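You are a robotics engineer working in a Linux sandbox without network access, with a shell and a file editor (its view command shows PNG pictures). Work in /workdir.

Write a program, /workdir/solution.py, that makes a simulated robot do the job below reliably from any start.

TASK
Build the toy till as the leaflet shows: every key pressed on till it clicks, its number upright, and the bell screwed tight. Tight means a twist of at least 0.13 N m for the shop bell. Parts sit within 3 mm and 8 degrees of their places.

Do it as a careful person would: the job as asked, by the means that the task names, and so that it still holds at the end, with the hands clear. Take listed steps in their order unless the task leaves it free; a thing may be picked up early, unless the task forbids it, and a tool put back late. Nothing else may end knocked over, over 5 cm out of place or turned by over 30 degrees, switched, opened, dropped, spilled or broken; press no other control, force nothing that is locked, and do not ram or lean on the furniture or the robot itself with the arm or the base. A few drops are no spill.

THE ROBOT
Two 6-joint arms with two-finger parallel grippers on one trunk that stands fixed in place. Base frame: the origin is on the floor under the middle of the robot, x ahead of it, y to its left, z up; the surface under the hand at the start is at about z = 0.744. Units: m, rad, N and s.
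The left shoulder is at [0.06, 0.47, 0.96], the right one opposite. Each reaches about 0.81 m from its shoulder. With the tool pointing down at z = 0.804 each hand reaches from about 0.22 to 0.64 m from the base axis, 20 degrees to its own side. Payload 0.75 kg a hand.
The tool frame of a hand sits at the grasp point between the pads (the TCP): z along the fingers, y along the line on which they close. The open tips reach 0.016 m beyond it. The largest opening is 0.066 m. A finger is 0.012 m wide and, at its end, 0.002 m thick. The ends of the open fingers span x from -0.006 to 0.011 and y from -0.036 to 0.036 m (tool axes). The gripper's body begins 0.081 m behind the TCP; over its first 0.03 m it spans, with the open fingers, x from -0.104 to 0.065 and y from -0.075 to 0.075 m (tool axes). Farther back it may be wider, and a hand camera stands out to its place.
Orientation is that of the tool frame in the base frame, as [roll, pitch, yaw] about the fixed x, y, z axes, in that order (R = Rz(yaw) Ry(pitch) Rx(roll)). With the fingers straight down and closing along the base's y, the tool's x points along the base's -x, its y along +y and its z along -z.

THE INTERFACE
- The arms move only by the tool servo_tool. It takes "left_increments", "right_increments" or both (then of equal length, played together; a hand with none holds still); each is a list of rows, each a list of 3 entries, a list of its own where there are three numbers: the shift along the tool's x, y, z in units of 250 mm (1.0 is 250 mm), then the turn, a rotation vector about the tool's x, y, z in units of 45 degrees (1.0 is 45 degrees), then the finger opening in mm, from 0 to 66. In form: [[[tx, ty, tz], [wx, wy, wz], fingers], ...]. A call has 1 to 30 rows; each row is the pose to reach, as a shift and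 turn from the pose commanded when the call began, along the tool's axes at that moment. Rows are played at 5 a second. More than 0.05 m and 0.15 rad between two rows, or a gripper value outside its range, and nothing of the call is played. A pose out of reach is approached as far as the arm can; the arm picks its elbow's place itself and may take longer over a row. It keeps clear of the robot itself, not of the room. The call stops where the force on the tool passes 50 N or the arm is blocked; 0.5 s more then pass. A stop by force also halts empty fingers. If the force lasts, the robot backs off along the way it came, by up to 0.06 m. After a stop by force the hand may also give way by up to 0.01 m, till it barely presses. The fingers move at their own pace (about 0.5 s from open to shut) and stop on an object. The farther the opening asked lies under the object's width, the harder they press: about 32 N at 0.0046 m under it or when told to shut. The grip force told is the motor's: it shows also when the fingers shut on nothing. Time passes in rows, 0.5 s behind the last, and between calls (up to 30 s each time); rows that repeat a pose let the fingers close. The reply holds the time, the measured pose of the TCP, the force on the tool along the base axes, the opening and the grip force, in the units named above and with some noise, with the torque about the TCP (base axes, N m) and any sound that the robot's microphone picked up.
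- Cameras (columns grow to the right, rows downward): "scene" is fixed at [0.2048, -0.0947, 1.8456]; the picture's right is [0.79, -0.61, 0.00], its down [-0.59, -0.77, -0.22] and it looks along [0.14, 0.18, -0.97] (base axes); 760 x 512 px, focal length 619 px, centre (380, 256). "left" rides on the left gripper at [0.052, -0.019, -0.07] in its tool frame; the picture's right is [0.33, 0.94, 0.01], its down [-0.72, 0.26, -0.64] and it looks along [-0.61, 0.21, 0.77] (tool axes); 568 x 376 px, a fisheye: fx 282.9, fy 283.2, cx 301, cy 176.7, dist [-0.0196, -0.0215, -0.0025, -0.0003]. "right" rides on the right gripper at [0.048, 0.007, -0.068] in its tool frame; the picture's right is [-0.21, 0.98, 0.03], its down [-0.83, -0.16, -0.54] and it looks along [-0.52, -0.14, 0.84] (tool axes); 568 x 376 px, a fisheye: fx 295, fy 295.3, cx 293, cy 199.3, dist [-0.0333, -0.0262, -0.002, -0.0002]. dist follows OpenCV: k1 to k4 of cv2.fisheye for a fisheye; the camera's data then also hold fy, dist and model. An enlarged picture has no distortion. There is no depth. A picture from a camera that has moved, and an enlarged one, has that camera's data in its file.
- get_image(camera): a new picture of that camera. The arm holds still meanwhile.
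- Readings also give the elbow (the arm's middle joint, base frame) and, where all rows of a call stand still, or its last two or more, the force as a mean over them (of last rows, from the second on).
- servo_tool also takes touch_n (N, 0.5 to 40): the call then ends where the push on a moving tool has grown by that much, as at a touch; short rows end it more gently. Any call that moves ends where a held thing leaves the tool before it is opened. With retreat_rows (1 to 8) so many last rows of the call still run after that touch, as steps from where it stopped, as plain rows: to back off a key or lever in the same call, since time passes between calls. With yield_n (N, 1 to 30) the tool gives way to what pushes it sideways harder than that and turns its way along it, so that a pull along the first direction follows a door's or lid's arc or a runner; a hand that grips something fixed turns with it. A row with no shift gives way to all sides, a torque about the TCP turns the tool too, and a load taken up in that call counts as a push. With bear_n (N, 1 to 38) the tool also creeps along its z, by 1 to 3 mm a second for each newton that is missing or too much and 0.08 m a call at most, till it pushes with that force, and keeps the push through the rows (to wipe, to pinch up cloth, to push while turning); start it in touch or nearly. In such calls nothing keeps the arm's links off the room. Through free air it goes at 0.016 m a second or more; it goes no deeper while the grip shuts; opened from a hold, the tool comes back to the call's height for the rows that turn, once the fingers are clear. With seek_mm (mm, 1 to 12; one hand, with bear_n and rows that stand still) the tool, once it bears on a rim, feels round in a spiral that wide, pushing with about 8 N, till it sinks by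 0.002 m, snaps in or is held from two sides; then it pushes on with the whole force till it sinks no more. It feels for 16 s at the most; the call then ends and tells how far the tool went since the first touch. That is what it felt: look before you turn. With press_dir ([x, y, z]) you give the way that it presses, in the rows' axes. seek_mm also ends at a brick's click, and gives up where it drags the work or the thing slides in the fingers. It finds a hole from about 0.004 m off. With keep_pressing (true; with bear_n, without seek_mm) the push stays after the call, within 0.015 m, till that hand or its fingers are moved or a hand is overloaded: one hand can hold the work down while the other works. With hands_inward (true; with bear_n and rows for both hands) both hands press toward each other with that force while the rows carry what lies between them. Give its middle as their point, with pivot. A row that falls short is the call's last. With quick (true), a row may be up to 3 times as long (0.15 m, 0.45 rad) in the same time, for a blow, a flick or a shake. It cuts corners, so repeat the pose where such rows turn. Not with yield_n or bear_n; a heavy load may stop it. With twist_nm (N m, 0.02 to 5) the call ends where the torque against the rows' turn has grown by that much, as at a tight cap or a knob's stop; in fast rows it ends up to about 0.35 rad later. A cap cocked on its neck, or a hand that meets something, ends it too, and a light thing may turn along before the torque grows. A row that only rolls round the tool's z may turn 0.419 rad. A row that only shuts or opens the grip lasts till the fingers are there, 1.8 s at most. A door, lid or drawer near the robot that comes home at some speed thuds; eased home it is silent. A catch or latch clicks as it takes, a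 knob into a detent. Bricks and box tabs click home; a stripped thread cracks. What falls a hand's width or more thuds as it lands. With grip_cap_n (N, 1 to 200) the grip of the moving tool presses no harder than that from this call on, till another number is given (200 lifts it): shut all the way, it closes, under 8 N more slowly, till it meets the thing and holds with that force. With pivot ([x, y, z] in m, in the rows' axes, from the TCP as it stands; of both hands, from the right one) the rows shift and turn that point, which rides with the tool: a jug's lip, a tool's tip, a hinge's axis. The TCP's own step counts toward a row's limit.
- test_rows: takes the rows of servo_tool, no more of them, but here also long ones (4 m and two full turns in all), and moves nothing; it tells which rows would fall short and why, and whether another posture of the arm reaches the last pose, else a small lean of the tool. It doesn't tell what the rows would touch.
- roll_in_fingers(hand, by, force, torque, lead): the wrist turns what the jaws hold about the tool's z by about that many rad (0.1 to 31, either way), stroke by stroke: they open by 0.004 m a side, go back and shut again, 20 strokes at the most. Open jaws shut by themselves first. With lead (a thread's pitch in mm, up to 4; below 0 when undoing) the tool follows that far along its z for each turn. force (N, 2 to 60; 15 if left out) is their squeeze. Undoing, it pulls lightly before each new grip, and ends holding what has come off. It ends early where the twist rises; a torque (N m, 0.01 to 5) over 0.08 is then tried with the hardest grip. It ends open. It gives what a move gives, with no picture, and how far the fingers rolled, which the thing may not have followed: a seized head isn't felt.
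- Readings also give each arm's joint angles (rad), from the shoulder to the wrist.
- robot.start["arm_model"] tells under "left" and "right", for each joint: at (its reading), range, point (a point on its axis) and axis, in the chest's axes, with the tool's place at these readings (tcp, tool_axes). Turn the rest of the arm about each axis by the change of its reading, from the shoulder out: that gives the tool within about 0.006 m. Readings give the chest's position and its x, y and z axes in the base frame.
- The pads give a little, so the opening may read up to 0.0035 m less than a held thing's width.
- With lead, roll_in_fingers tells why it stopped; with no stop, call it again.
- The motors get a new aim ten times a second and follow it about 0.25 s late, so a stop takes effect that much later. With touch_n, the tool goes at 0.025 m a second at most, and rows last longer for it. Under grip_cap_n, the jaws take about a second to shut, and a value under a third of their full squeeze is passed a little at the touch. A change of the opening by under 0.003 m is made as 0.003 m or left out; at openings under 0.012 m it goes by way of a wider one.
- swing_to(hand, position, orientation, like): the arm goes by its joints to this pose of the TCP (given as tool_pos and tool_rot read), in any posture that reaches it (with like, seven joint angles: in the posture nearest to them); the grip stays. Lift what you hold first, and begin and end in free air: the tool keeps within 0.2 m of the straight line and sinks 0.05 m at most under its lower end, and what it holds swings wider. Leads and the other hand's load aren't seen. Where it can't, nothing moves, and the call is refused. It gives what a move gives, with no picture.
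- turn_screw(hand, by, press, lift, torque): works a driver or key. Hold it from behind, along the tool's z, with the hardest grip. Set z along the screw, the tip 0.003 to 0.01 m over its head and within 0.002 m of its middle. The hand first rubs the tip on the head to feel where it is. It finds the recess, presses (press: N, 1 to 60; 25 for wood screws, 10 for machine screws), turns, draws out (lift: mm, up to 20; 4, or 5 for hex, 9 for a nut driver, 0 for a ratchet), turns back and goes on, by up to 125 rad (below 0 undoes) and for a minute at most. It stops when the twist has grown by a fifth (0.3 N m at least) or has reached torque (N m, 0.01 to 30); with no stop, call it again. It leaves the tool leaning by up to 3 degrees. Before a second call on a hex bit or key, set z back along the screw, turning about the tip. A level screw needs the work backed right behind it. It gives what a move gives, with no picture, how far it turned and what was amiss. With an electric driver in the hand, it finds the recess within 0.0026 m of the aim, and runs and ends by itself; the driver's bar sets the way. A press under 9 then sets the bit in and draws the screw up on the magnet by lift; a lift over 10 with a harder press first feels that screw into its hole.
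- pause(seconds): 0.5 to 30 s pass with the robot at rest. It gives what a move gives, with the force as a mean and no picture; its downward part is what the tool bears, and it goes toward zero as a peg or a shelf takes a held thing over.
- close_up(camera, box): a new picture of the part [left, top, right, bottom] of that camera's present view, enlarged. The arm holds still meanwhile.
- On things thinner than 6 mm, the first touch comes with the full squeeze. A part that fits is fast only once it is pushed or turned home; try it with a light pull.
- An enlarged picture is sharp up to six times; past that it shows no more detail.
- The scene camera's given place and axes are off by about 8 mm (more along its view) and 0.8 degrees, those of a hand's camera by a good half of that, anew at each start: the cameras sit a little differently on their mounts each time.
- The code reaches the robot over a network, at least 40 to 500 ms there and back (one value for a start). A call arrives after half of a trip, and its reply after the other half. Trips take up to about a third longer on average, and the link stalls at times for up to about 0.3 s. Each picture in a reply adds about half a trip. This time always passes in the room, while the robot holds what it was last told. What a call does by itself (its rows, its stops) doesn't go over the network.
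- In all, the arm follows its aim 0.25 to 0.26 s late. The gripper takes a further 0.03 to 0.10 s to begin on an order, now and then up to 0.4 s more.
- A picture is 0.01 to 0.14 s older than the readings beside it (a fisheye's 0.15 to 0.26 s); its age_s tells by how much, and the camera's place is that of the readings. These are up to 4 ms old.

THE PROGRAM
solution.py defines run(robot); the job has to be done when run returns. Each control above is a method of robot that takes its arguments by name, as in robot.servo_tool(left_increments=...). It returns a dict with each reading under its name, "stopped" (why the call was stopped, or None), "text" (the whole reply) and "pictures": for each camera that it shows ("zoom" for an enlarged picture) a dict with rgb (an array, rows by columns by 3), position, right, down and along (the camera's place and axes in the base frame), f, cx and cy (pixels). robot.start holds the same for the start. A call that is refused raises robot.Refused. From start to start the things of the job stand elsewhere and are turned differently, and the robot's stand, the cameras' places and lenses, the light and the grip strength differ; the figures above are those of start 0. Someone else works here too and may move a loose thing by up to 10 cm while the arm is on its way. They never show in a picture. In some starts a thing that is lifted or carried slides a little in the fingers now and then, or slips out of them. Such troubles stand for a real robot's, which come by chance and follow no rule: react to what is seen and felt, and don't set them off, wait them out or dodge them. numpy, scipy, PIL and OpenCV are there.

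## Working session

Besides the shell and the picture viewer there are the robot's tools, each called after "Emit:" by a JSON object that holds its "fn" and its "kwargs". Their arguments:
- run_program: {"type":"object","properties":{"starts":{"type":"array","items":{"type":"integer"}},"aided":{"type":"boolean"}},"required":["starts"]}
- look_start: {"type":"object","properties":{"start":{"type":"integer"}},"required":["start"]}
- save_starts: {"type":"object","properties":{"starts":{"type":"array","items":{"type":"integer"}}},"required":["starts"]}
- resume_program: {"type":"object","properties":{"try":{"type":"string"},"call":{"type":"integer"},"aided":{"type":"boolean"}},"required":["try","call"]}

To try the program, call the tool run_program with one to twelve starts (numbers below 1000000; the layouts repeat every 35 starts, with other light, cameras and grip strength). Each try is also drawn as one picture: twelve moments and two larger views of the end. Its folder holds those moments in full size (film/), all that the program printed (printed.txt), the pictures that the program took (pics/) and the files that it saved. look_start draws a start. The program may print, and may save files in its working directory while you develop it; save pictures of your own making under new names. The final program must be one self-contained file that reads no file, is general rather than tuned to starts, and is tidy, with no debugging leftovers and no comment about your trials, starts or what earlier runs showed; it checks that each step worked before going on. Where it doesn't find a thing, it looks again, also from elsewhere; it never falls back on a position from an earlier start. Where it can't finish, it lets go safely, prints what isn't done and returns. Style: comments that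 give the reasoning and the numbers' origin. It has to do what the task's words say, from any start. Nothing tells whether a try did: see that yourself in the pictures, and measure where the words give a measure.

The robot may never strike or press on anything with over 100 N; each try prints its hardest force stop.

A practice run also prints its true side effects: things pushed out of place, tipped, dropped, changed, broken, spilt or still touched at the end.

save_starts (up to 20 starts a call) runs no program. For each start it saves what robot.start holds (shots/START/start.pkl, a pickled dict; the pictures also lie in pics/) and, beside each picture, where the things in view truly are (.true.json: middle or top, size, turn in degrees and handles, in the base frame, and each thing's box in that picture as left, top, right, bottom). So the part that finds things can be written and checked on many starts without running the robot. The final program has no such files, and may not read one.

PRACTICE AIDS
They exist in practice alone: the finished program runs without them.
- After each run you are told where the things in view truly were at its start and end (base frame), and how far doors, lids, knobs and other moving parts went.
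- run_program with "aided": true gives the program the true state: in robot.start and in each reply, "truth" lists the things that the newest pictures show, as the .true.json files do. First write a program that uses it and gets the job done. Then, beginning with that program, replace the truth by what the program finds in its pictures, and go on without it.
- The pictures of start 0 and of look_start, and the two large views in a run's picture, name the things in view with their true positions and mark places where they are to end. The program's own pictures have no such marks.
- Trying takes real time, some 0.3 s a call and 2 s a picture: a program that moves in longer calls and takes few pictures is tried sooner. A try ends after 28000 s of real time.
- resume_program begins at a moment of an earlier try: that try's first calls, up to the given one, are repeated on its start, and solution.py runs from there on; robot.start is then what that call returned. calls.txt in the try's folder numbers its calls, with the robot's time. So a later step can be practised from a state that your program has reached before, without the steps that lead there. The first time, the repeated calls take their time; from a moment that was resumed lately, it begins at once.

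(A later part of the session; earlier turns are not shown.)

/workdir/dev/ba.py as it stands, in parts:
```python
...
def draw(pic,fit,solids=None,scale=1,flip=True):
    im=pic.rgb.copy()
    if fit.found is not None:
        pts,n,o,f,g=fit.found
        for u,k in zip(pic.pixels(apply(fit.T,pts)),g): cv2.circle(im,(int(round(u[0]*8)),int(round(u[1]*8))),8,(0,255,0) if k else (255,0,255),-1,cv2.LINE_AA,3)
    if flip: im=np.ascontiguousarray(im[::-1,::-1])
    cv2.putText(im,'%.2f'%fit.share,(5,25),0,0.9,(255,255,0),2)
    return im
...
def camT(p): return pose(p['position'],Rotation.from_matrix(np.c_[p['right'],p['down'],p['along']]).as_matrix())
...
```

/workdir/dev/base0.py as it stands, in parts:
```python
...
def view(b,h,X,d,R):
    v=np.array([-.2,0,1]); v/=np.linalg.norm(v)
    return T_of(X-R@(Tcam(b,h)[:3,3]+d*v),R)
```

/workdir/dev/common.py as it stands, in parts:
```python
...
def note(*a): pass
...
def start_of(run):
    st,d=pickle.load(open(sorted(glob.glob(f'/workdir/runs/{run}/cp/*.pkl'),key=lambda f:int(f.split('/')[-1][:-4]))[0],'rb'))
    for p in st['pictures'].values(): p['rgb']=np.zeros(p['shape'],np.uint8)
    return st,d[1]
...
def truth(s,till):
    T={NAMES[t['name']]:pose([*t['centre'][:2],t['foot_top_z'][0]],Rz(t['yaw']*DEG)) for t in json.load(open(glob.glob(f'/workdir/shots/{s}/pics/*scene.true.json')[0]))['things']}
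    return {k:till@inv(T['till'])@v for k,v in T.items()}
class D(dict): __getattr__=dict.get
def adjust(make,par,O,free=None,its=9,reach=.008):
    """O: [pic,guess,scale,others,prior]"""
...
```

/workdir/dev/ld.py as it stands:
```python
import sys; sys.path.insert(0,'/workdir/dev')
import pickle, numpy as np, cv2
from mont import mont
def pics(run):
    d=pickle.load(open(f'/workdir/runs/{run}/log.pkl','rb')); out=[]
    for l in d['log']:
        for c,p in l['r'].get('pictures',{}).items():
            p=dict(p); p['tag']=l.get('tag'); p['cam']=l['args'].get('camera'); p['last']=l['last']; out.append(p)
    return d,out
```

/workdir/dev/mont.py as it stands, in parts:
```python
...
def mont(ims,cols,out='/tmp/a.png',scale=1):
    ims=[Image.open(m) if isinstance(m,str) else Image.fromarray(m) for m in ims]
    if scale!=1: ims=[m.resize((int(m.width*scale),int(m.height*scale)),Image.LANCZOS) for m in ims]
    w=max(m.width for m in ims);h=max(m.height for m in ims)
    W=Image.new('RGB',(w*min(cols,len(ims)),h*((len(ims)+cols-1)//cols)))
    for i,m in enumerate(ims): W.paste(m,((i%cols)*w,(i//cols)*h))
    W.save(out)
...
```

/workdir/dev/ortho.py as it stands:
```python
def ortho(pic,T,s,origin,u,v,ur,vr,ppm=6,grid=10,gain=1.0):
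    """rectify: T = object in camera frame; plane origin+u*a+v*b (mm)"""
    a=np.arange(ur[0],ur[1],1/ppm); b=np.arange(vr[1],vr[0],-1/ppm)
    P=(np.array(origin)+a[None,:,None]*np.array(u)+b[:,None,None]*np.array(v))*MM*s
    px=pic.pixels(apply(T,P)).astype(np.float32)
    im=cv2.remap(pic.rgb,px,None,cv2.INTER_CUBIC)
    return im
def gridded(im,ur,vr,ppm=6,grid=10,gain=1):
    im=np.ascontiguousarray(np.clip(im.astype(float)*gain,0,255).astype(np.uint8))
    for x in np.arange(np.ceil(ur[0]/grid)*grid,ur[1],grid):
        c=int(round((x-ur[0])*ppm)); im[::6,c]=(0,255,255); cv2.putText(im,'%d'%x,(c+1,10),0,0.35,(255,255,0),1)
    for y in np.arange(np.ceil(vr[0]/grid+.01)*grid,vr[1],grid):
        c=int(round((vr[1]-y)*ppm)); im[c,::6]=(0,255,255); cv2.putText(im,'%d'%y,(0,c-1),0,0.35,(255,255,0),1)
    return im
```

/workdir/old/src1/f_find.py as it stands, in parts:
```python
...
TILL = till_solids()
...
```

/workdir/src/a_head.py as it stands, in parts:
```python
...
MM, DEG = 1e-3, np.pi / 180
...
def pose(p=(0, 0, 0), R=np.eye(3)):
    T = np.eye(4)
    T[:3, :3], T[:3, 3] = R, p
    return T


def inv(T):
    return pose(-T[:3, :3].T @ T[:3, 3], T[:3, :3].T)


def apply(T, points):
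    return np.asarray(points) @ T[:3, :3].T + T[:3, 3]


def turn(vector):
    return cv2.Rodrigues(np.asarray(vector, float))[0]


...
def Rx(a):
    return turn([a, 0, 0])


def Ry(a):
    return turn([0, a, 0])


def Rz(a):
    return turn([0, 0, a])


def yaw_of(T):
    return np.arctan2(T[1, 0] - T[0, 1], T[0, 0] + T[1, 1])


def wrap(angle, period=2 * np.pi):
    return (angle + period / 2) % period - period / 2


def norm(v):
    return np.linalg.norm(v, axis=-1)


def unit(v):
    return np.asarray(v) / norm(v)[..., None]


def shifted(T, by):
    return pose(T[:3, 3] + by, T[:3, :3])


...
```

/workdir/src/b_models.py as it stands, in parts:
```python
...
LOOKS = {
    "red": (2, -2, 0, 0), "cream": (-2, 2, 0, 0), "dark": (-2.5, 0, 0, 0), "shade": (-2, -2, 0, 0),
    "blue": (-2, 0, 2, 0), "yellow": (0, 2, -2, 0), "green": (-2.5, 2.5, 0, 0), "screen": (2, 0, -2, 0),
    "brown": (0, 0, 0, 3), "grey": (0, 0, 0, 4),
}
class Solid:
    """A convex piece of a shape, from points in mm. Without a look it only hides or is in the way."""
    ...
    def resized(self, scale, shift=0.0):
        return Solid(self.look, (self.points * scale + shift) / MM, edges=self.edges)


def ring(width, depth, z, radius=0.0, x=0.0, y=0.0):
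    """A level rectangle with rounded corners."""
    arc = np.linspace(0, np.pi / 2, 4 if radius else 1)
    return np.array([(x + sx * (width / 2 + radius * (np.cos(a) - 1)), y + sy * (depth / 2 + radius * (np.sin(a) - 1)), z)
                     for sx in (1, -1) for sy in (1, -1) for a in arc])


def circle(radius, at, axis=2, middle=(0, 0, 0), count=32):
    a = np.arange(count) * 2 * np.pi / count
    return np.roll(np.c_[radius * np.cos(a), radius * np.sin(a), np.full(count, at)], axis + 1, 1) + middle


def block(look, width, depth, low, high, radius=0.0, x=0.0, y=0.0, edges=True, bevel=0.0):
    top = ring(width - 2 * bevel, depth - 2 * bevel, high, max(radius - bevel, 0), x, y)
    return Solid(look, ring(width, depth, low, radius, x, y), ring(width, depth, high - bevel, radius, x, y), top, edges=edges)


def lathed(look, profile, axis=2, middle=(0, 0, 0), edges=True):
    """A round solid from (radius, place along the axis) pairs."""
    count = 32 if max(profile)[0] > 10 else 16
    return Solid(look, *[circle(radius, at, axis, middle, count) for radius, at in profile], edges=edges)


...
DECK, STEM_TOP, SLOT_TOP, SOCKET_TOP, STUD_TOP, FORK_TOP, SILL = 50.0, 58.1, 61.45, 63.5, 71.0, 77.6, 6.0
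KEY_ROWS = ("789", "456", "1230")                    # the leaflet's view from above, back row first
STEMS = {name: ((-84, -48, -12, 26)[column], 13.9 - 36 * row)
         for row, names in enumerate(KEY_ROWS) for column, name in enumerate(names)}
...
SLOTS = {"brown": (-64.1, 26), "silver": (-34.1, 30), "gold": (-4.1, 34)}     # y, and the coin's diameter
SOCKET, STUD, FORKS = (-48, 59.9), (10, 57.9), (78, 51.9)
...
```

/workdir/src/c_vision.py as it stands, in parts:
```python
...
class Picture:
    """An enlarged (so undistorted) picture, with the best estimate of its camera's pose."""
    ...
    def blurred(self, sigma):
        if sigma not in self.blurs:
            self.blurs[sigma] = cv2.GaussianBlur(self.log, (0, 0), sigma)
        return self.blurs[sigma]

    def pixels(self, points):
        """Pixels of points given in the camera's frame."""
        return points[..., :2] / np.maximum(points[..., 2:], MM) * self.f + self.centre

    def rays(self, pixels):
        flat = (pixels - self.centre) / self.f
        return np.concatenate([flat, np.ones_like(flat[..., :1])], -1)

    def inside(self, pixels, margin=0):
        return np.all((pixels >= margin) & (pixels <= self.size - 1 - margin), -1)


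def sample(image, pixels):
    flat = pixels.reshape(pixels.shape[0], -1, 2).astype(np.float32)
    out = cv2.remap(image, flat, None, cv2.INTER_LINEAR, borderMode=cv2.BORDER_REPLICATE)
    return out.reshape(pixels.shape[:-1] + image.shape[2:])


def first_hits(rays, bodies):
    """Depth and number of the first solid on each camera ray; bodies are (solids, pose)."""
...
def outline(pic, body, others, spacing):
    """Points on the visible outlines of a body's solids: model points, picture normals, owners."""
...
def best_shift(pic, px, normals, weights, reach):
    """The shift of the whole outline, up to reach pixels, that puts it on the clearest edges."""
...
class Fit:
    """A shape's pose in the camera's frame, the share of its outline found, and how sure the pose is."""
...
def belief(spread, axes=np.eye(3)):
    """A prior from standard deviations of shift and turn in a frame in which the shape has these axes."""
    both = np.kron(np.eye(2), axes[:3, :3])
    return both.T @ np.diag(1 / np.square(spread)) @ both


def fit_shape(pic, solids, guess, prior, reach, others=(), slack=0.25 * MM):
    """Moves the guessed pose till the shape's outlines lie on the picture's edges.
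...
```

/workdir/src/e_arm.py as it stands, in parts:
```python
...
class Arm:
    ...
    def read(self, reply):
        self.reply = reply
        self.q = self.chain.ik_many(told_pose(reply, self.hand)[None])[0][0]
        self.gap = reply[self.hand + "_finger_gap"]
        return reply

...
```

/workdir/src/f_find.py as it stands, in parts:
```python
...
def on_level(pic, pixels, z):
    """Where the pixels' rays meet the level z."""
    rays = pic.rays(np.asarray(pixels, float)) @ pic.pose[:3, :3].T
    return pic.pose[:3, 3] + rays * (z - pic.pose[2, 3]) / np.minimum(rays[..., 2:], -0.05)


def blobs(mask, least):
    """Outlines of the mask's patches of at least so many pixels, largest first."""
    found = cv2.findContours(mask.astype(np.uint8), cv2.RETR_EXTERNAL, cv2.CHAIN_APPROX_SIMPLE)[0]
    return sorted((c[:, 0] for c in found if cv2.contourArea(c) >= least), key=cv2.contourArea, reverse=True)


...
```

View /tmp/a.png

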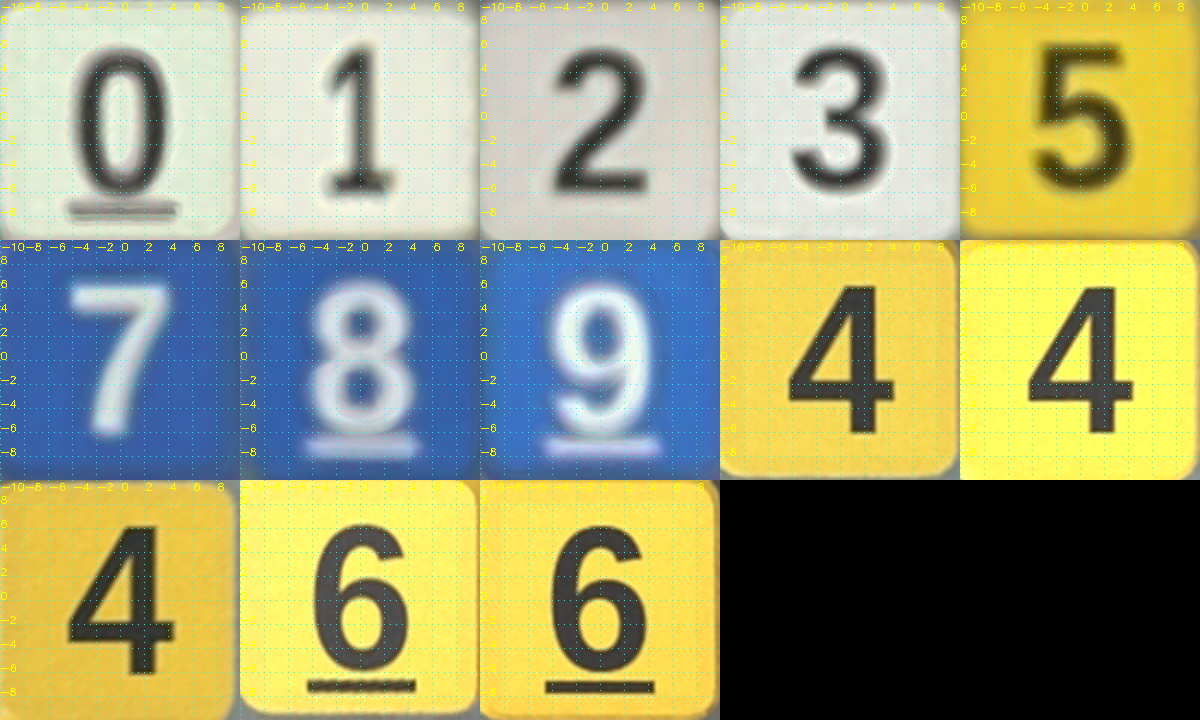

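```bash
cd /workdir; export OMP_NUM_THREADS=1
cat > /tmp/t.py <<'E'
exec(open('/workdir/dev/common.py').read())
d,P=pics('007_start5'); sc=d['start']['truth'][0]['size'][0]/.22; z=d['start']['truth'][0]['foot_top_z'][0]; out=[]
print(sc)
def tot(p): return [block('green',p.w,p.l,0,p.h,p.r,bevel=p.b)]
par=dict(w=21,l=57,h=15,r=3,b=1.1); O=[]
for p in P:
    if p['tag']=='total':
        pic=Picture(p,camT(p)); m=pic.log[...,1]-pic.log[...,0]>.4
        c=blobs(m,1500)[0]; c=(c.min(0)+c.max(0))/2; best=Fit(None)
        for yaw in range(0,180,10):
            g=inv(pic.pose)@pose(on_level(pic,c,z+.008)-[0,0,.008],Rz(yaw*DEG))
            for sl in(1,.4): f=fit_shape(pic,[x.resized(sc) for x in tot(D(par))],g,belief([.01]*3+[.03,.03,.2]),.005,(),sl*MM); g=f.T
            best=max(best,f,key=lambda f:f.share)
        O.append([pic,best.T,sc,(),belief([.01]*3+[.03]*3)])
par,F=adjust(tot,par,O,['l','h','r','b'],reach=.002); out+=[draw(o[0],f) for o,f in zip(O,F)]
def bell(p):
    a=np.linspace(0,1.4,7)
    return [lathed('grey',[(p.r,0)]+[(p.r*np.cos(t),p.c+p.d*np.sin(t)) for t in a]),lathed('grey',[(p.k,p.c+p.d-1),(p.k,p.h-1.5),(p.k-1,p.h)])]
par=dict(r=17,c=11,d=13,k=3,h=30); O=[]
for p,c in zip([p for p in P if p['tag']=='bell'],((188,270),(152,203),(220,150))):
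    pic=Picture(p,camT(p)); c=567-np.array(c)/.7
    g=inv(pic.pose)@pose(on_level(pic,c,z+.01)-[0,0,.01])
    for sl in(2,1,.4): f=fit_shape(pic,[x.resized(sc) for x in bell(D(par))],g,belief([.01]*3+[.02,.02,.01]),.005,(),sl*MM); g=f.T
    O.append([pic,g,sc,(),belief([.01]*3+[.02]*3)]); print((pic.pose@g)[2,3]-z)
par,F=adjust(bell,par,O,['c','d','h'],reach=.002); out+=[draw(o[0],f) for o,f in zip(O,F)]
mont(out,3,scale=.8)
E
python3 /tmp/t.py
```

```text
0.9545454545454545
0.51 l=57.31(0.42) h=15.62(0.49) r=2.79(0.31) b=0.73(0.49) [100  93  89]
-0.00851580123919038
0.0020901133630883972
0.0006227402516365554
0.76 c=10.01(0.38) d=10.68(0.56) h=27.99(0.36) [ 88 100  86]
```

View /tmp/a.png

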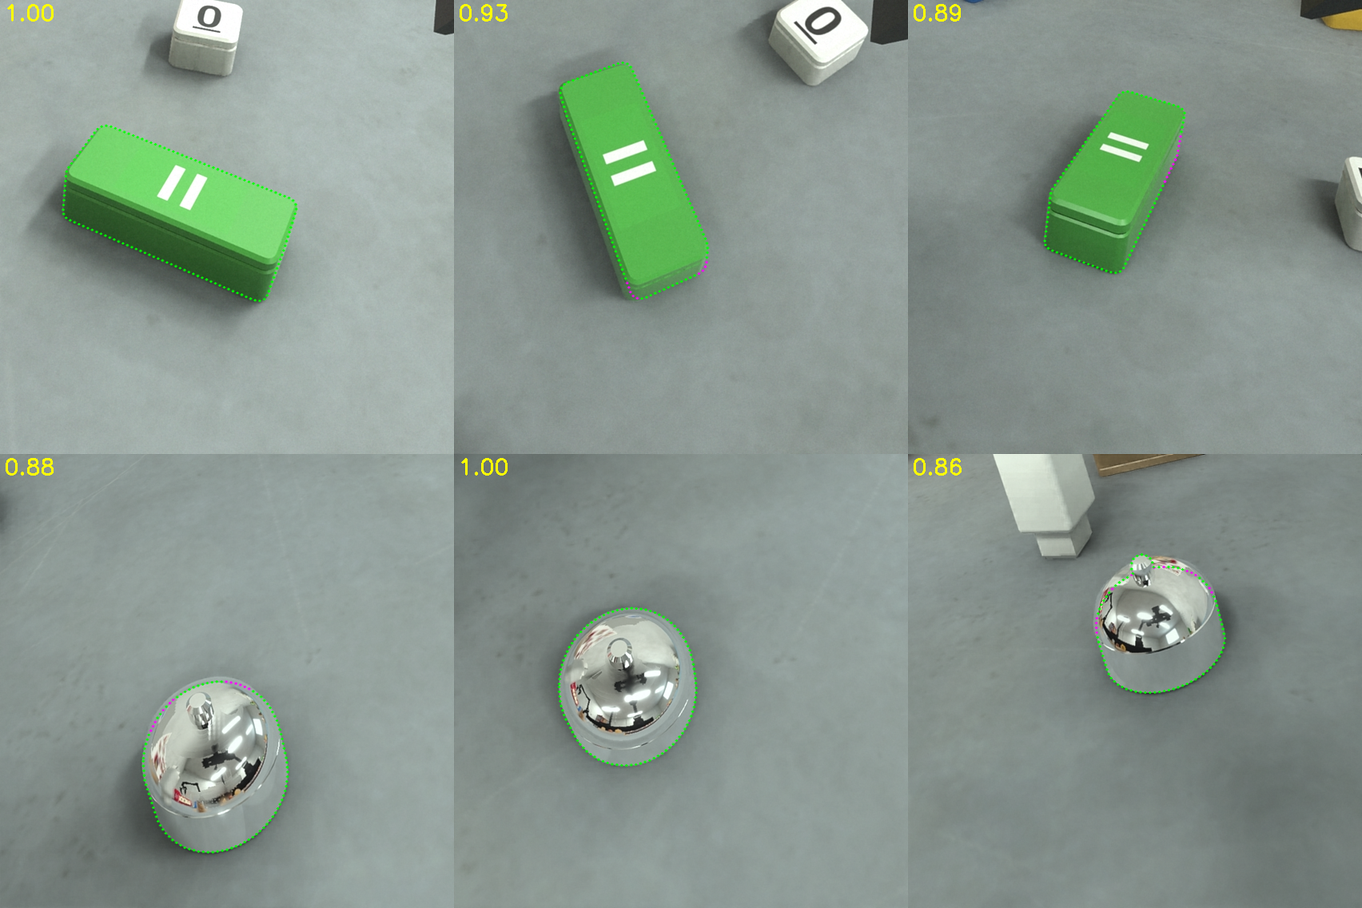

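```bash
cd /workdir; export OMP_NUM_THREADS=1
cat > src/b_parts.py <<'E'


# The printed signs as pen strokes: x,y in mm on the key's top, strokes parted by semicolons.
STROKES = {
    "0": "0,5 2,4 3,1 3,-1 2,-4 0,-5 -2,-4 -3,-1 -3,1 -2,4 0,5; -4,-7.3 4,-7.3",
    "1": "-2,3 0,5 0,-5; -2,-5 2,-5",
    "2": "-3,3 -2,5 1,5 3,3 2,0 -2,-3 -3,-5 3,-5",
    "3": "-3,3 -1,5 1,5 3,3 2,1 0,0 2,-1 3,-3 1,-5 -1,-5 -3,-3",
    "4": "2,-5 2,5 1,5 -3.5,-2.7 3.5,-2.7",
    "5": "2.5,5 -2,5 -3,0 0,1 2,0 3,-2 2,-4.5 0,-5 -3,-4",
    "6": "3,4 1,5 -1,5 -3,1 -3,-2 -1,-5 1,-5 3,-2 2,1 -1,1 -3,-1; -4,-7.3 4,-7.3",
    "7": "-3,5 3,5 0,-1 -1,-5",
    "8": "0,0 2,1 3,3 1,5 -1,5 -3,3 -2,1 2,-1 3,-3 1,-5 -1,-5 -3,-3 -2,-1 0,0; -4,-7.3 4,-7.3",
    "9": "-3,-4 -1,-5 1,-5 3,-1 3,2 1,5 -1,5 -3,2 -2,-1 1,-1 3,1; -4,-7.3 4,-7.3",
    "total": "-4.5,2.6 4.5,2.6; -4.5,-2.6 4.5,-2.6",
}
X, Y, Z = np.eye(3)


def sign_image(name):
    """The sign at 2 px a mm, 18 mm square."""
    image = np.zeros((144, 144), np.float32)
    for stroke in STROKES[name].split(";"):
        points = np.array([pair.split(",") for pair in stroke.split()], float)
        cv2.polylines(image, [np.int32(points * 8 + 72)], False, 1, 10 if points[0, 1] < -7 else 16)
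    return cv2.GaussianBlur(cv2.resize(image, (36, 36), interpolation=cv2.INTER_AREA), (0, 0), 0.8)


SIGNS = {name: sign_image(name) for name in STROKES}


def turns(axis, count, flip=None):
    """Equal turns about an axis; with flip, each also after a half turn about that other axis."""
    flips = [np.eye(3)] if flip is None else [np.eye(3), turn(flip * np.pi)]
    return np.array([pose(R=turn(axis * 2 * np.pi * k / count) @ F) for F in flips for k in range(count)])


class Part:
    """One piece of the kit: its shape, how it is held, where it belongs, and where it is.

    grips: (point, closing axis, width, how far the fingertips pass the point), in mm;
    twins: turns that leave it as good as it was; lookalikes: turns that leave its outline as it was;
    rests: the ways it can lie, as (turn, the yaw after which that repeats), the usual one first.
    """

    def __init__(self, name, colour, scale, solids, place, grips, rests, twins=turns(Z, 1), lookalikes=turns(Z, 1)):
        self.name, self.colour, self.scale = name, colour, scale
        self.solids = [solid.resized(scale) for solid in solids]
        self.points = np.vstack([solid.points for solid in self.solids])
        self.points = self.points[ConvexHull(self.points).vertices]
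        self.middle = (self.points.min(0) + self.points.max(0)) / 2
        self.radius = norm(self.points - self.middle).max()
        self.place = pose(np.array(place) * MM * scale)
        self.grips, self.twins, self.lookalikes = grips, twins, lookalikes
        self.rests = [(pose([0, 0, -(self.points @ R[2]).min()], R), period * DEG) for R, period in rests]
        self.pose, self.score, self.sure, self.done = None, 0.0, False, False

    def __str__(self):
        return f"key {self.name}" if self.name in STEMS else f"{self.name} coin" if self.name in SLOTS else self.name


def kit(scale):
    """The parts, in the leaflet's order."""
    level, on_side, on_end = np.eye(3), Rx(90 * DEG), Ry(90 * DEG)
    parts = [Part("till", "red", scale, TILL, (0, 0, 0),
                  [((*STEMS[name], 55), axis, 8.75, 3) for name, axis in (("total", X), ("9", X), ("9", Y), ("6", X), ("6", Y))],
                  [(level, 360)])]

    shape = [block("yellow", 150, 112, 3, 34, 5.5), block("yellow", 150, 112, 2, 3, 1.5), block(None, 146, 108, 0, 2),
             lathed("blue", ((6.4, -56), (9.1, -72.5), (6.6, -77.5)), 1, (0, 0, 18))]
    shape += [block("shade", 45.5, 103.2, 34, 34.02, 0, x) for x in (-48.85, 0, 48.85)]
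    grips = [((x, y, 20), X, 3, 4) for x in (-24.4, 24.4) for y in (-28, 0, 28)]
    grips += [((x, y, 22), Y, 4, 3) for x, y in ((-49, -54), (49, -54), (0, 54))]
    parts.append(Part("drawer", "yellow", scale, shape, (0, -26, SILL), grips, [(level, 360)]))

    dome = [(17 * np.cos(a), 4 + 13 * np.sin(a)) for a in np.linspace(0, 1.4, 6)]
    shape = [lathed("grey", ((17, -7), (17, 4))), lathed("grey", dome, edges=False),
             lathed("grey", ((3, 16), (3, 21.5), (2, 23)), edges=False)]
    parts.append(Part("bell", "grey", scale, shape, (*STUD, 62.6), [((0, 0, 0), Y, 34, 3.5)],
                      [(level, 1), (on_side, 360), (Rx(140 * DEG), 360)], turns(Z, 24)))

    for name in [*"".join(KEY_ROWS), "total"]:
        colour = "green" if name == "total" else "blue" if name in "789" else "yellow" if name in "456" else "grey"
        shape = [block(colour, 21, 57 if name == "total" else 21, -7.5, 7.5, 3, bevel=1)]
        common = name, colour, scale, shape, (*STEMS[name], DECK + 7.5)
        if name == "total":
            parts.append(Part(*common, [((0, 0, 0), X, 21, 3.5), ((0, 0, 0), Y, 57, 3.5)], [(level, 180), (on_end, 180)],
                              turns(Z, 2), turns(Z, 2, X)))
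        else:
            parts.append(Part(*common, [((0, 0, 0), axis, 21, 3.5) for axis in (X, Y)], [(level, 90), (on_side, 180)],
                              lookalikes=turns(Z, 4, X)))

    for name, colour in (("brown", "brown"), ("silver", "grey"), ("gold", "yellow")):
        y, r = SLOTS[name][0], SLOTS[name][1] / 2
        shape = [lathed(colour, ((r - 0.7, -2.5), (r, -1.8), (r, 1.8), (r - 0.7, 2.5)), 1)]
        parts.append(Part(name, colour, scale, shape, (80, y, DECK + r), [((0, 0, 0), Y, 5, -2.5), ((0, 0, 0), X, 2 * r, -2.5)],
                          [(level, 180), (on_side, 1)], turns(Y, 36, Z)))

    shape = [lathed("grey", ((15.8, -16), (15.8, 16)), 0), lathed("blue", ((3, -28), (3.9, -27), (3.9, 27), (3, 28)), 0)]
    parts.append(Part("roll", "grey", scale, shape, (*FORKS, 68.6), [((0, 0, 0), Y, 31.6, 7)], [(level, 180)], turns(X, 2, Z)))

    shape = [Solid("grey", ring(19, 19, -21.4, 1), ring(22, 22, -19.9, 1.8), ring(22, 22, 17.3, 1.8), ring(19, 19, 18.8, 1)),
             block("grey", 14, 14, -33, -21.4), block("grey", 14, 14, 18.8, 33, bevel=2)]
    parts.append(Part("post", "grey", scale, shape, (*SOCKET, SOCKET_TOP + 21.4), [((0, 0, 3), Y, 22, 6)],
                      [(level, 90), (on_side, 360)], turns(Z, 4)))

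    shape = [block("blue", 84, 24, -20, 20, 3, bevel=1.5)]
    parts.append(Part("display", "blue", scale, shape, (*SOCKET, SOCKET_TOP + 60.2), [((0, 0, 0), Y, 24, 3), ((0, 0, 0), Z, 40, 3)],
                      [(level, 180), (on_side, 180), (on_end, 180)], lookalikes=turns(Z, 2, X)))
    return {part.name: part for part in parts}
E
cat >> src/f_find.py <<'E'


COLOURS = ("grey", "red", "blue", "green", "yellow", "brown", "wood")


def colours_of(pic, logs):
    """Numbers into COLOURS. The picture's grey things, which are mostly table, set the white balance."""
    tint = (pic.log - pic.log[..., 1:2])[::8, ::8].reshape(-1, 3)
    greys = tint[(norm(tint) < 0.2) & (pic.log[::8, ::8, 1].ravel() > 4.3)]
    r, g, b = np.moveaxis(logs - (np.median(greys, 0) if len(greys) > 200 else 0), -1, 0)
    return np.select([r - g > 0.72, (b - r > 0.35) & (b - g > 0.12), (g - r > 0.25) & (g > b), (g - b > 0.55) & (g - b > 1.8 * (r - g)),
                      r - g > 0.32, r - b > 0.25], range(1, 7), 0)


class Overview:
    """A wide picture, shrunk to about 1.2 mm a pixel and sorted into bare table and patches of colour."""

    def __init__(self, pic, table):
        self.pic, self.table = pic, table
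        distance = norm(on_level(pic, pic.centre, table) - pic.pose[:3, 3])
        self.step = max(1, round(1.2 * MM * pic.f / distance))
        self.per_m = pic.f / distance / self.step
        log = pic.blurred(0.7 * self.step)[::self.step, ::self.step]
        self.colours = colours_of(pic, log)
        self.ground = on_level(pic, np.indices(log.shape[:2])[::-1].transpose(1, 2, 0) * self.step, table)
        light = log.mean(2)
        slope = np.hypot(*np.gradient(light))
        self.hidden = self.covered(pic.fingers, 3)
        # The table is the smooth grey that hangs together over a hand's breadth at least. The leaflet's
        # paper is lighter by 0.2 or more, and the robot's own plate darker by 0.6.
        smooth = (self.colours == 0) & (slope < 0.02) & ~self.hidden
        count, labels = cv2.connectedComponents(cv2.erode(smooth.astype(np.uint8), np.ones((3, 3))), connectivity=4)
        areas = np.bincount(labels.ravel(), minlength=count)
        shades = np.bincount(labels.ravel(), light.ravel(), count) / np.maximum(areas, 1)
        central = smooth & (np.abs(self.ground[..., 0] - 0.45) < 0.19) & (np.abs(self.ground[..., 1]) < 0.55)
        usual = np.median(light[central if central.sum() > 200 else ~self.hidden])
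        wide = (areas > (0.05 * self.per_m) ** 2) & (shades < usual + 0.15) & (shades > usual - 0.5) & (np.arange(count) > 0)
        self.bare = cv2.dilate(wide[labels].astype(np.uint8), np.ones((3, 3))) > 0
        self.sharp = slope > 0.035

    def covered(self, bodies, margin):
        """The pixels that bodies in the camera's frame cover."""
        mask = np.zeros(self.colours.shape, np.uint8)
        for solids, T in bodies:
            for solid in solids:
                px = np.clip(self.pic.pixels(apply(T, solid.points)) / self.step, -3e4, 3e4)
                cv2.fillConvexPoly(mask, cv2.convexHull(px.round().astype(np.int32)), 1)
        return cv2.dilate(mask, np.ones((2 * margin + 1,) * 2)) > 0

    def patches(self, colour, known):
        """The patches of a colour that no known body explains: (pixel, length in m)."""
        mask = (self.colours == COLOURS.index(colour)) & ~self.bare & ~self.hidden & ~self.covered(known, 3)
        mask = mask.astype(np.uint8)
        if colour == "grey":
            # Shadows and the fringes of coloured things are grey too, but have no sharp edges of their own.
            edges = (self.sharp & (cv2.erode(mask | self.bare, np.ones((3, 3))) > 0)).astype(np.uint8)
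            shut_in = cv2.morphologyEx((self.colours > 0).astype(np.uint8), cv2.MORPH_CLOSE, np.ones((13, 13)))
            mask = cv2.morphologyEx(mask & (cv2.morphologyEx(edges, cv2.MORPH_CLOSE, np.ones((9, 9))) | shut_in),
                                    cv2.MORPH_OPEN, np.ones((2, 2)))
        for blob in blobs(mask, (7 * MM * self.per_m) ** 2):
            middle, sides, _ = cv2.minAreaRect(blob)
            pixel = np.array(middle) * self.step
            depth = apply(inv(self.pic.pose), on_level(self.pic, pixel, self.table + 0.015))[2]
            yield pixel, max(sides) * self.step * depth / self.pic.f


def standing(T, spread=3 * MM):
    """The prior of a thing at rest at pose T: the cameras' height is good to 1.5 mm, their tilt to 0.01."""
    return belief([spread, spread, 1.5 * MM, 0.01, 0.01, 0.2], T)


def rack_round(part, T):
    """The piece of the wooden rack that hides a standing coin's lowest 10 mm."""
    if part.name not in SLOTS or abs(T[2, 1]) > 0.3:
        return []
    level = pose(T[:3, 3] - [0, 0, part.radius], Rz(np.arctan2(-T[0, 1], T[1, 1])))
    return [([RACK_PIECE], level)]


RACK_PIECE = block(None, 60, 40, -4, 10)


def settle(pic, part, T, others, reach):
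    """Fits a part that is at rest near pose T. Gives its pose and the share of its outline found."""
    back = inv(pic.pose)
    for slack in (0.8 * MM, 0.3 * MM):
        hiding = others + [(solids, back @ P) for solids, P in rack_round(part, T)]
        fit = fit_shape(pic, part.solids, back @ T, standing(T, max(reach, 3 * MM)), reach, hiding, slack)
        T, reach = pic.pose @ fit.T, 1.5 * MM
    return T, fit.share


def locate(pic, part, pixel, reach, level, rests, others):
    """The best fit of a part that lies on a level, in any of these ways, about this pixel."""
    back, guesses = inv(pic.pose), []
    for rest, period in rests:
        for yaw in np.arange(0, period - 1e-3, 15 * DEG):
            T = pose([0, 0, level + 4 * MM * bool(rack_round(part, rest))], Rz(yaw)) @ rest
            middle = apply(T, part.middle) + [0, 0, 5 * MM * bool(rack_round(part, rest))]
            T = shifted(T, on_level(pic, pixel, middle[2]) - middle)
            hiding = others + [(solids, back @ P) for solids, P in rack_round(part, T)]
            per_m = pic.f / (back @ T)[2, 3]
            points, normals, owners = outline(pic, (part.solids, back @ T), hiding, max(3, part.radius * per_m / 10))
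            if len(points) >= 12:
                looks = np.array([LOOKS[part.solids[k].look] for k in owners])
                shift, _, score = best_shift(pic, pic.pixels(apply(back @ T, points)), normals, looks,
                                             max(reach, 0.6 * part.radius) * per_m)
                guesses.append((score, shifted(T, on_level(pic, pixel + shift, middle[2]) - on_level(pic, pixel, middle[2]))))
    fits = [settle(pic, part, T, others, 0.15 * part.radius) for _, T in sorted(guesses, key=lambda g: -g[0])[:3]]
    return max(fits, key=lambda f: f[1], default=(None, 0))


def seen_on(pic, T, points, normal, others):
    """Log colours of points on a face of the body at T, and which of them the camera sees."""
    seen = apply(inv(pic.pose) @ T, points)
    facing = unit(pic.pose[:3, 3] - apply(T, points)) @ (T[:3, :3] @ normal) > 0.17
    clear = first_hits(seen / seen[:, 2:], others)[0] > seen[:, 2] - MM
    return sample(pic.log, pic.pixels(seen)[None])[0], facing & clear & pic.inside(pic.pixels(seen), 2)


def sign_match(pic, part, T, others):
    """How well the key's top at pose T shows its sign (1 is perfect); None where the top can't be seen."""
    line = (np.arange(42) - 20.5) / 2
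    points = np.array([(x, y, 7.5) for y in line for x in line]) * MM * part.scale
    logs, visible = seen_on(pic, T, points, Z, others)
    if visible.mean() < 0.9:
        return None
    ink = np.exp(logs[:, 0]).reshape(42, 42) * (1 if part.colour in ("blue", "green") else -1)
    if ink[6:-6, 6:-6].std() < 0.1 * abs(ink.mean()):
        return 0.0
    return cv2.matchTemplate(cv2.GaussianBlur(ink, (0, 0), 0.7), SIGNS[part.name], cv2.TM_CCOEFF_NORMED).max()


def screen_match(pic, part, T, others):
    """How well the display's long faces at pose T show the screen in front and none behind."""
    for side in (-1, 1):
        points = np.array([(x, 12 * side, z) for z in (-15, -13, 11, 13) for x in range(-28, 29, 4)])
        logs, visible = seen_on(pic, T, points * MM * part.scale, side * Y, others)
        if visible.mean() > 0.5:
            pale = logs[:, 2] - logs[:, 0] < 0.15
            return np.mean((pale == ((points[:, 2] > 0) & (side < 0)))[visible])
    return None


def inside_of(pic, part, T, others):
    """Log colours from all over the inner part of a body's picture, and the share of it that is in view."""
    body = inv(pic.pose) @ T
    solids = part.solids[:2 if part.name == "bell" else 1]
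    px = pic.pixels(apply(body, np.vstack([solid.points for solid in solids])))
    grid = px.min(0) + np.ptp(px, axis=0) * np.indices((24, 24)).reshape(2, -1).T / 23
    grid = grid[first_hits(pic.rays(grid), [(solids, body)])[1] >= 0]
    grid = grid.mean(0) + 0.85 * (grid - grid.mean(0))
    which = first_hits(pic.rays(grid), [(solids, body)] + others + [(s, inv(pic.pose) @ P) for s, P in rack_round(part, T)])[1]
    visible = (which < len(solids)) & pic.inside(grid, 2)
    return sample(pic.log, grid[None])[0][visible], visible.mean()


def judge(pic, part, T, share, others):
    """Is the thing whose outline fits at T this part? Gives a score (0: no), its pose, and whether its turn is sure."""
    logs, in_view = inside_of(pic, part, T, others) if share > 0.62 else (None, 0)
    if in_view < 0.45:
        return 0.0, T, False
    coloured = np.mean(colours_of(pic, logs) == COLOURS.index(part.colour))
    mottle = np.ptp(np.percentile(logs[:, 1], [4, 96]))
    note("judge", part.name, T, share, in_view, coloured, mottle)
    if coloured < 0.45 or (mottle < 0.8 if part.name == "bell" else mottle > 0.8 and part.name in ("post", "roll", "silver")):
        return 0.0, T, False
    score = share * min(1, in_view + 0.25)
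    if len(part.lookalikes) == 1:
        return score * (share > 0.75), T, True
    # Of the turns with the same outline, take one whose marks are seen; else one that has them out of sight,
    # and of these the one nearest to T.
    matches = [(sign_match if part.name in STEMS else screen_match)(pic, part, T @ S, others) for S in part.lookalikes]
    best = int(np.argmax([0.7 if match is None else match - 1e-3 * k for k, match in enumerate(matches)]))
    if matches[best] is None:
        return 0.5 * score, T @ part.lookalikes[best], False
    return score * matches[best] * (matches[best] > 0.7), T @ part.lookalikes[best], True
E
cat > /tmp/t.py <<'E'
exec(open('/workdir/dev/common.py').read())
out=[]
for s,ks in((4,(6,8,13)),(13,(5,7,12)),(10,(8,14,17)),(30,(3,14,13))):
    run=f'009_start{s}'; st,cp=start_of(run); K=kit(cp['scale']); L=looks(run)[-18:]
    for k in ks:
        p=L[k]; t0=time.time(); v=Overview(p,cp['table']); im=p.rgb[::v.step,::v.step].copy(); im[v.bare]=im[v.bare]*[.6,.9,.6]
        im=cv2.resize(im,(568,568))
        for c in COLOURS[:1]+COLOURS[2:6]:
            for px,l in v.patches(c,[(K['till'].solids,inv(p.pose)@cp['till'])]): cv2.circle(im,tuple(map(int,px)),int(l*v.per_m*v.step/2),(255,0,0) if c=='grey' else (0,255,255),1)
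        out.append(im[::-1,::-1])
print(time.time()-t0)
mont(out,4,scale=.7)
E
python3 /tmp/t.py
```

```text
0.03553485870361328
```

View /tmp/a.png

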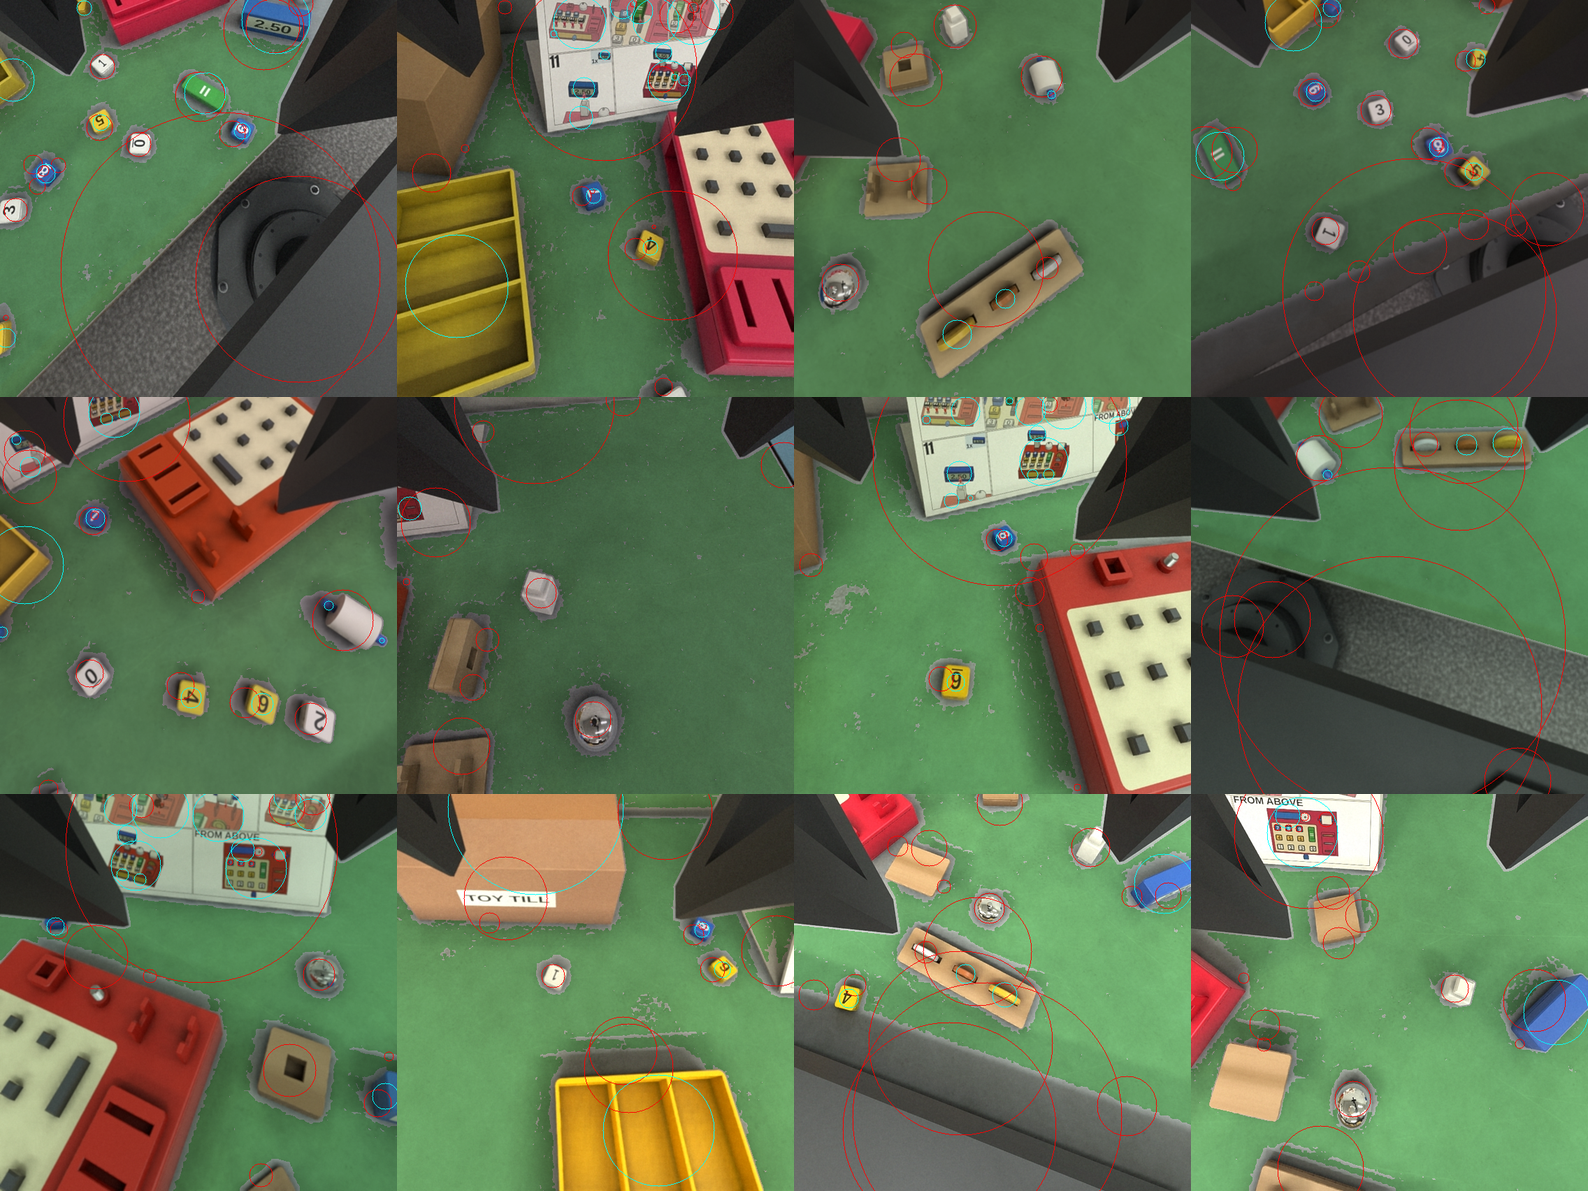

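```bash
cd /workdir; export OMP_NUM_THREADS=1
python3 - <<'E'
p='src/f_find.py'; s=open(p).read()
s=s.replace("distance = norm(on_level(pic, pic.centre, table) - pic.pose[:3, 3])","distance = apply(inv(pic.pose), on_level(pic, pic.size / 2, table))[2]")
s=s.replace("""        self.sharp = slope > 0.035
""","""        # White and chrome parts are grey too, but their tops are lighter than what lies round them.
        self.light = light - cv2.medianBlur(np.uint8(np.clip(100 * (light - 3.1), 0, 255)), 61) / 100 > 3.1 + 0.12
        self.paper = (self.colours == 0) & (light > usual + 0.1) & ~self.bare
""")
a=s.index("    def patches(self"); b=s.index("def standing(")
s=s[:a]+'''    def patches(self, colour, known):
        """The patches of a colour that lie on the table and that no known body explains: (pixel, length in m)."""
        explained = self.covered(known, 2)
        mask = (self.colours == COLOURS.index(colour)) & ~self.bare & ~self.hidden & ~explained
        if colour == "grey":
            mask = cv2.morphologyEx(np.uint8(mask & self.light), cv2.MORPH_CLOSE, np.ones((5, 5)))
        for blob in blobs(cv2.morphologyEx(np.uint8(mask), cv2.MORPH_OPEN, np.ones((2, 2))), (5 * MM * self.per_m) ** 2):
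            middle, sides, _ = cv2.minAreaRect(blob)
            around = middle + circle(max(sides) / 2 + 0.025 * self.per_m, 0)[None, :, :2]
            pixel = np.array(middle) * self.step
            point = on_level(self.pic, pixel, self.table + 0.015)
            if sample(np.float32(self.bare | explained), around).mean() > 0.2 and in_reach(point):
                yield pixel, max(sides) * self.step * apply(inv(self.pic.pose), point)[2] / self.pic.f


def in_reach(point):
    """Within 0.81 m of a shoulder, and ahead of the robot's own plate."""
    return point[0] > 0.15 and np.hypot(point[0] - 0.06, abs(point[1]) - 0.47) < 0.81


'''+s[b:]
s+='''

def notice(view, parts, wanted, fallen):
    """Looks for the wanted parts in an overview and updates those that it shows better than any before."""
    pic, back = view.pic, inv(view.pic.pose)
    for colour in ("yellow", "blue", "green", "brown", "grey"):
        def known():
            return [(p.solids, back @ p.pose) for p in parts if p.pose is not None and (p not in wanted or p.score > SURE)]

        for pixel, length in list(view.patches(colour, known())):
            others, fits, verdicts = pic.fingers + known(), {}, []
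            for part in wanted:
                if part.colour == colour and part.score <= SURE and 0.45 * part.radius < length < 2 * part.radius + 0.03:
                    shape = round(part.radius, 6)                   # keys of one colour share a fit
                    if shape not in fits:
                        fits[shape] = locate(pic, part, pixel, length / 2 - part.radius, view.table,
                                             part.rests if fallen else part.rests[:1], others)
                    verdicts.append((*judge(pic, part, *fits[shape], others), part))
            score, T, sure, part = max(verdicts, key=lambda v: v[0], default=(0, None, False, None))
            if score > 0 and score > part.score:
                part.pose, part.score, part.sure = T, score, sure
'''
s=s.replace('COLOURS = (','SURE = 0.75                                          # a sighting that scores this needs no second one\nCOLOURS = (')
open(p,'w').write(s)
E
cat > dev/t_find.py <<'E'
exec(open('/workdir/dev/common.py').read())
out=[]; J=[]
def note(*a): J.append((p.n,)+a)
for s in(4,13,10,30):
    run=f'009_start{s}'; st,cp=start_of(run); K=kit(cp['scale']); K['till'].pose=cp['till']; TR=truth(s,cp['till']); t0=time.time(); src={}; J=[]
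    for p in looks(run)[-18:]:
        before={k:q.score for k,q in K.items()}
        notice(Overview(p,cp['table']),list(K.values()),list(K.values())[1:],False)
        for k,q in K.items():
            if q.score!=before[k]: src[k]=p
    txt=[]
    for k,q in list(K.items())[1:]:
        if q.pose is None: txt.append(f'{k}:MISSING'); out.append(np.zeros((90,90,3),np.uint8)); continue
        e=''
        if k in TR:
            d=norm((apply(q.pose,q.middle)-TR[k][:3,3])[:2])*1e3; a=wrap(yaw_of(q.pose)-yaw_of(TR[k]),{'post':90,'roll':180,'gold':180,'silver':180,'brown':180}.get(k,360)*DEG)/DEG
            if d>7 or abs(a)>4: e=f'(!{d:.0f}mm {a:.0f}deg)'
        txt.append(f'{k}:{q.score:.2f}{e}')
        p=src[k]; T=inv(p.pose)@q.pose; im=p.rgb.copy()
        for u in p.pixels(apply(T,outline(p,(q.solids,T),[],4)[0])): im[int(round(u[1])),int(round(u[0]))]=(255,0,0)
        r=int(q.radius*2.6*p.f/T[2,3]); out.append(cv2.resize(cv2.getRectSubPix(im,(r,r),tuple(p.pixels(apply(T,q.middle)))),(90,90))[::-1,::-1])
    print(s,'%.0fs'%(time.time()-t0),*txt)
    for j in J:
        if j[2] in sys.argv[1:]: print('   ',j[0],j[2],j[3][:3,3]*1e3,*['%.2f'%v for v in j[4:]])
mont(out,19)
E
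python3 dev/t_find.py
```

```text
4 8s drawer:0.91 bell:0.77 7:0.92 8:0.87 9:0.93 4:0.94 5:0.95 6:0.93 1:0.85 2:0.97 3:0.83 0:0.96 total:0.84 brown:MISSING silver:0.88(!748mm -29deg) gold:0.89 roll:1.00 post:0.97 display:0.95(!4mm -61deg)
13 9s drawer:0.87 bell:1.00 7:0.96 8:0.84 9:0.89 4:0.97 5:0.78 6:0.92 1:0.90 2:0.76 3:0.89 0:0.77 total:0.81 brown:0.86 silver:1.00 gold:0.89 roll:1.00 post:1.00 display:0.82(!1mm 51deg)
10 12s drawer:0.95 bell:MISSING 7:0.98 8:0.90 9:0.92 4:0.84 5:0.80 6:0.86 1:0.84 2:0.74 3:0.72 0:0.95 total:0.83 brown:0.88 silver:0.80(!357mm -20deg) gold:0.89 roll:0.92 post:0.96 display:0.98(!1mm -24deg)
30 8s drawer:0.85 bell:MISSING 7:0.92 8:0.90 9:0.90 4:0.96 5:0.91 6:0.78 1:0.83 2:0.93 3:0.96 0:0.93 total:0.78 brown:0.93 silver:1.00 gold:0.89 roll:0.97 post:0.88 display:1.00
```

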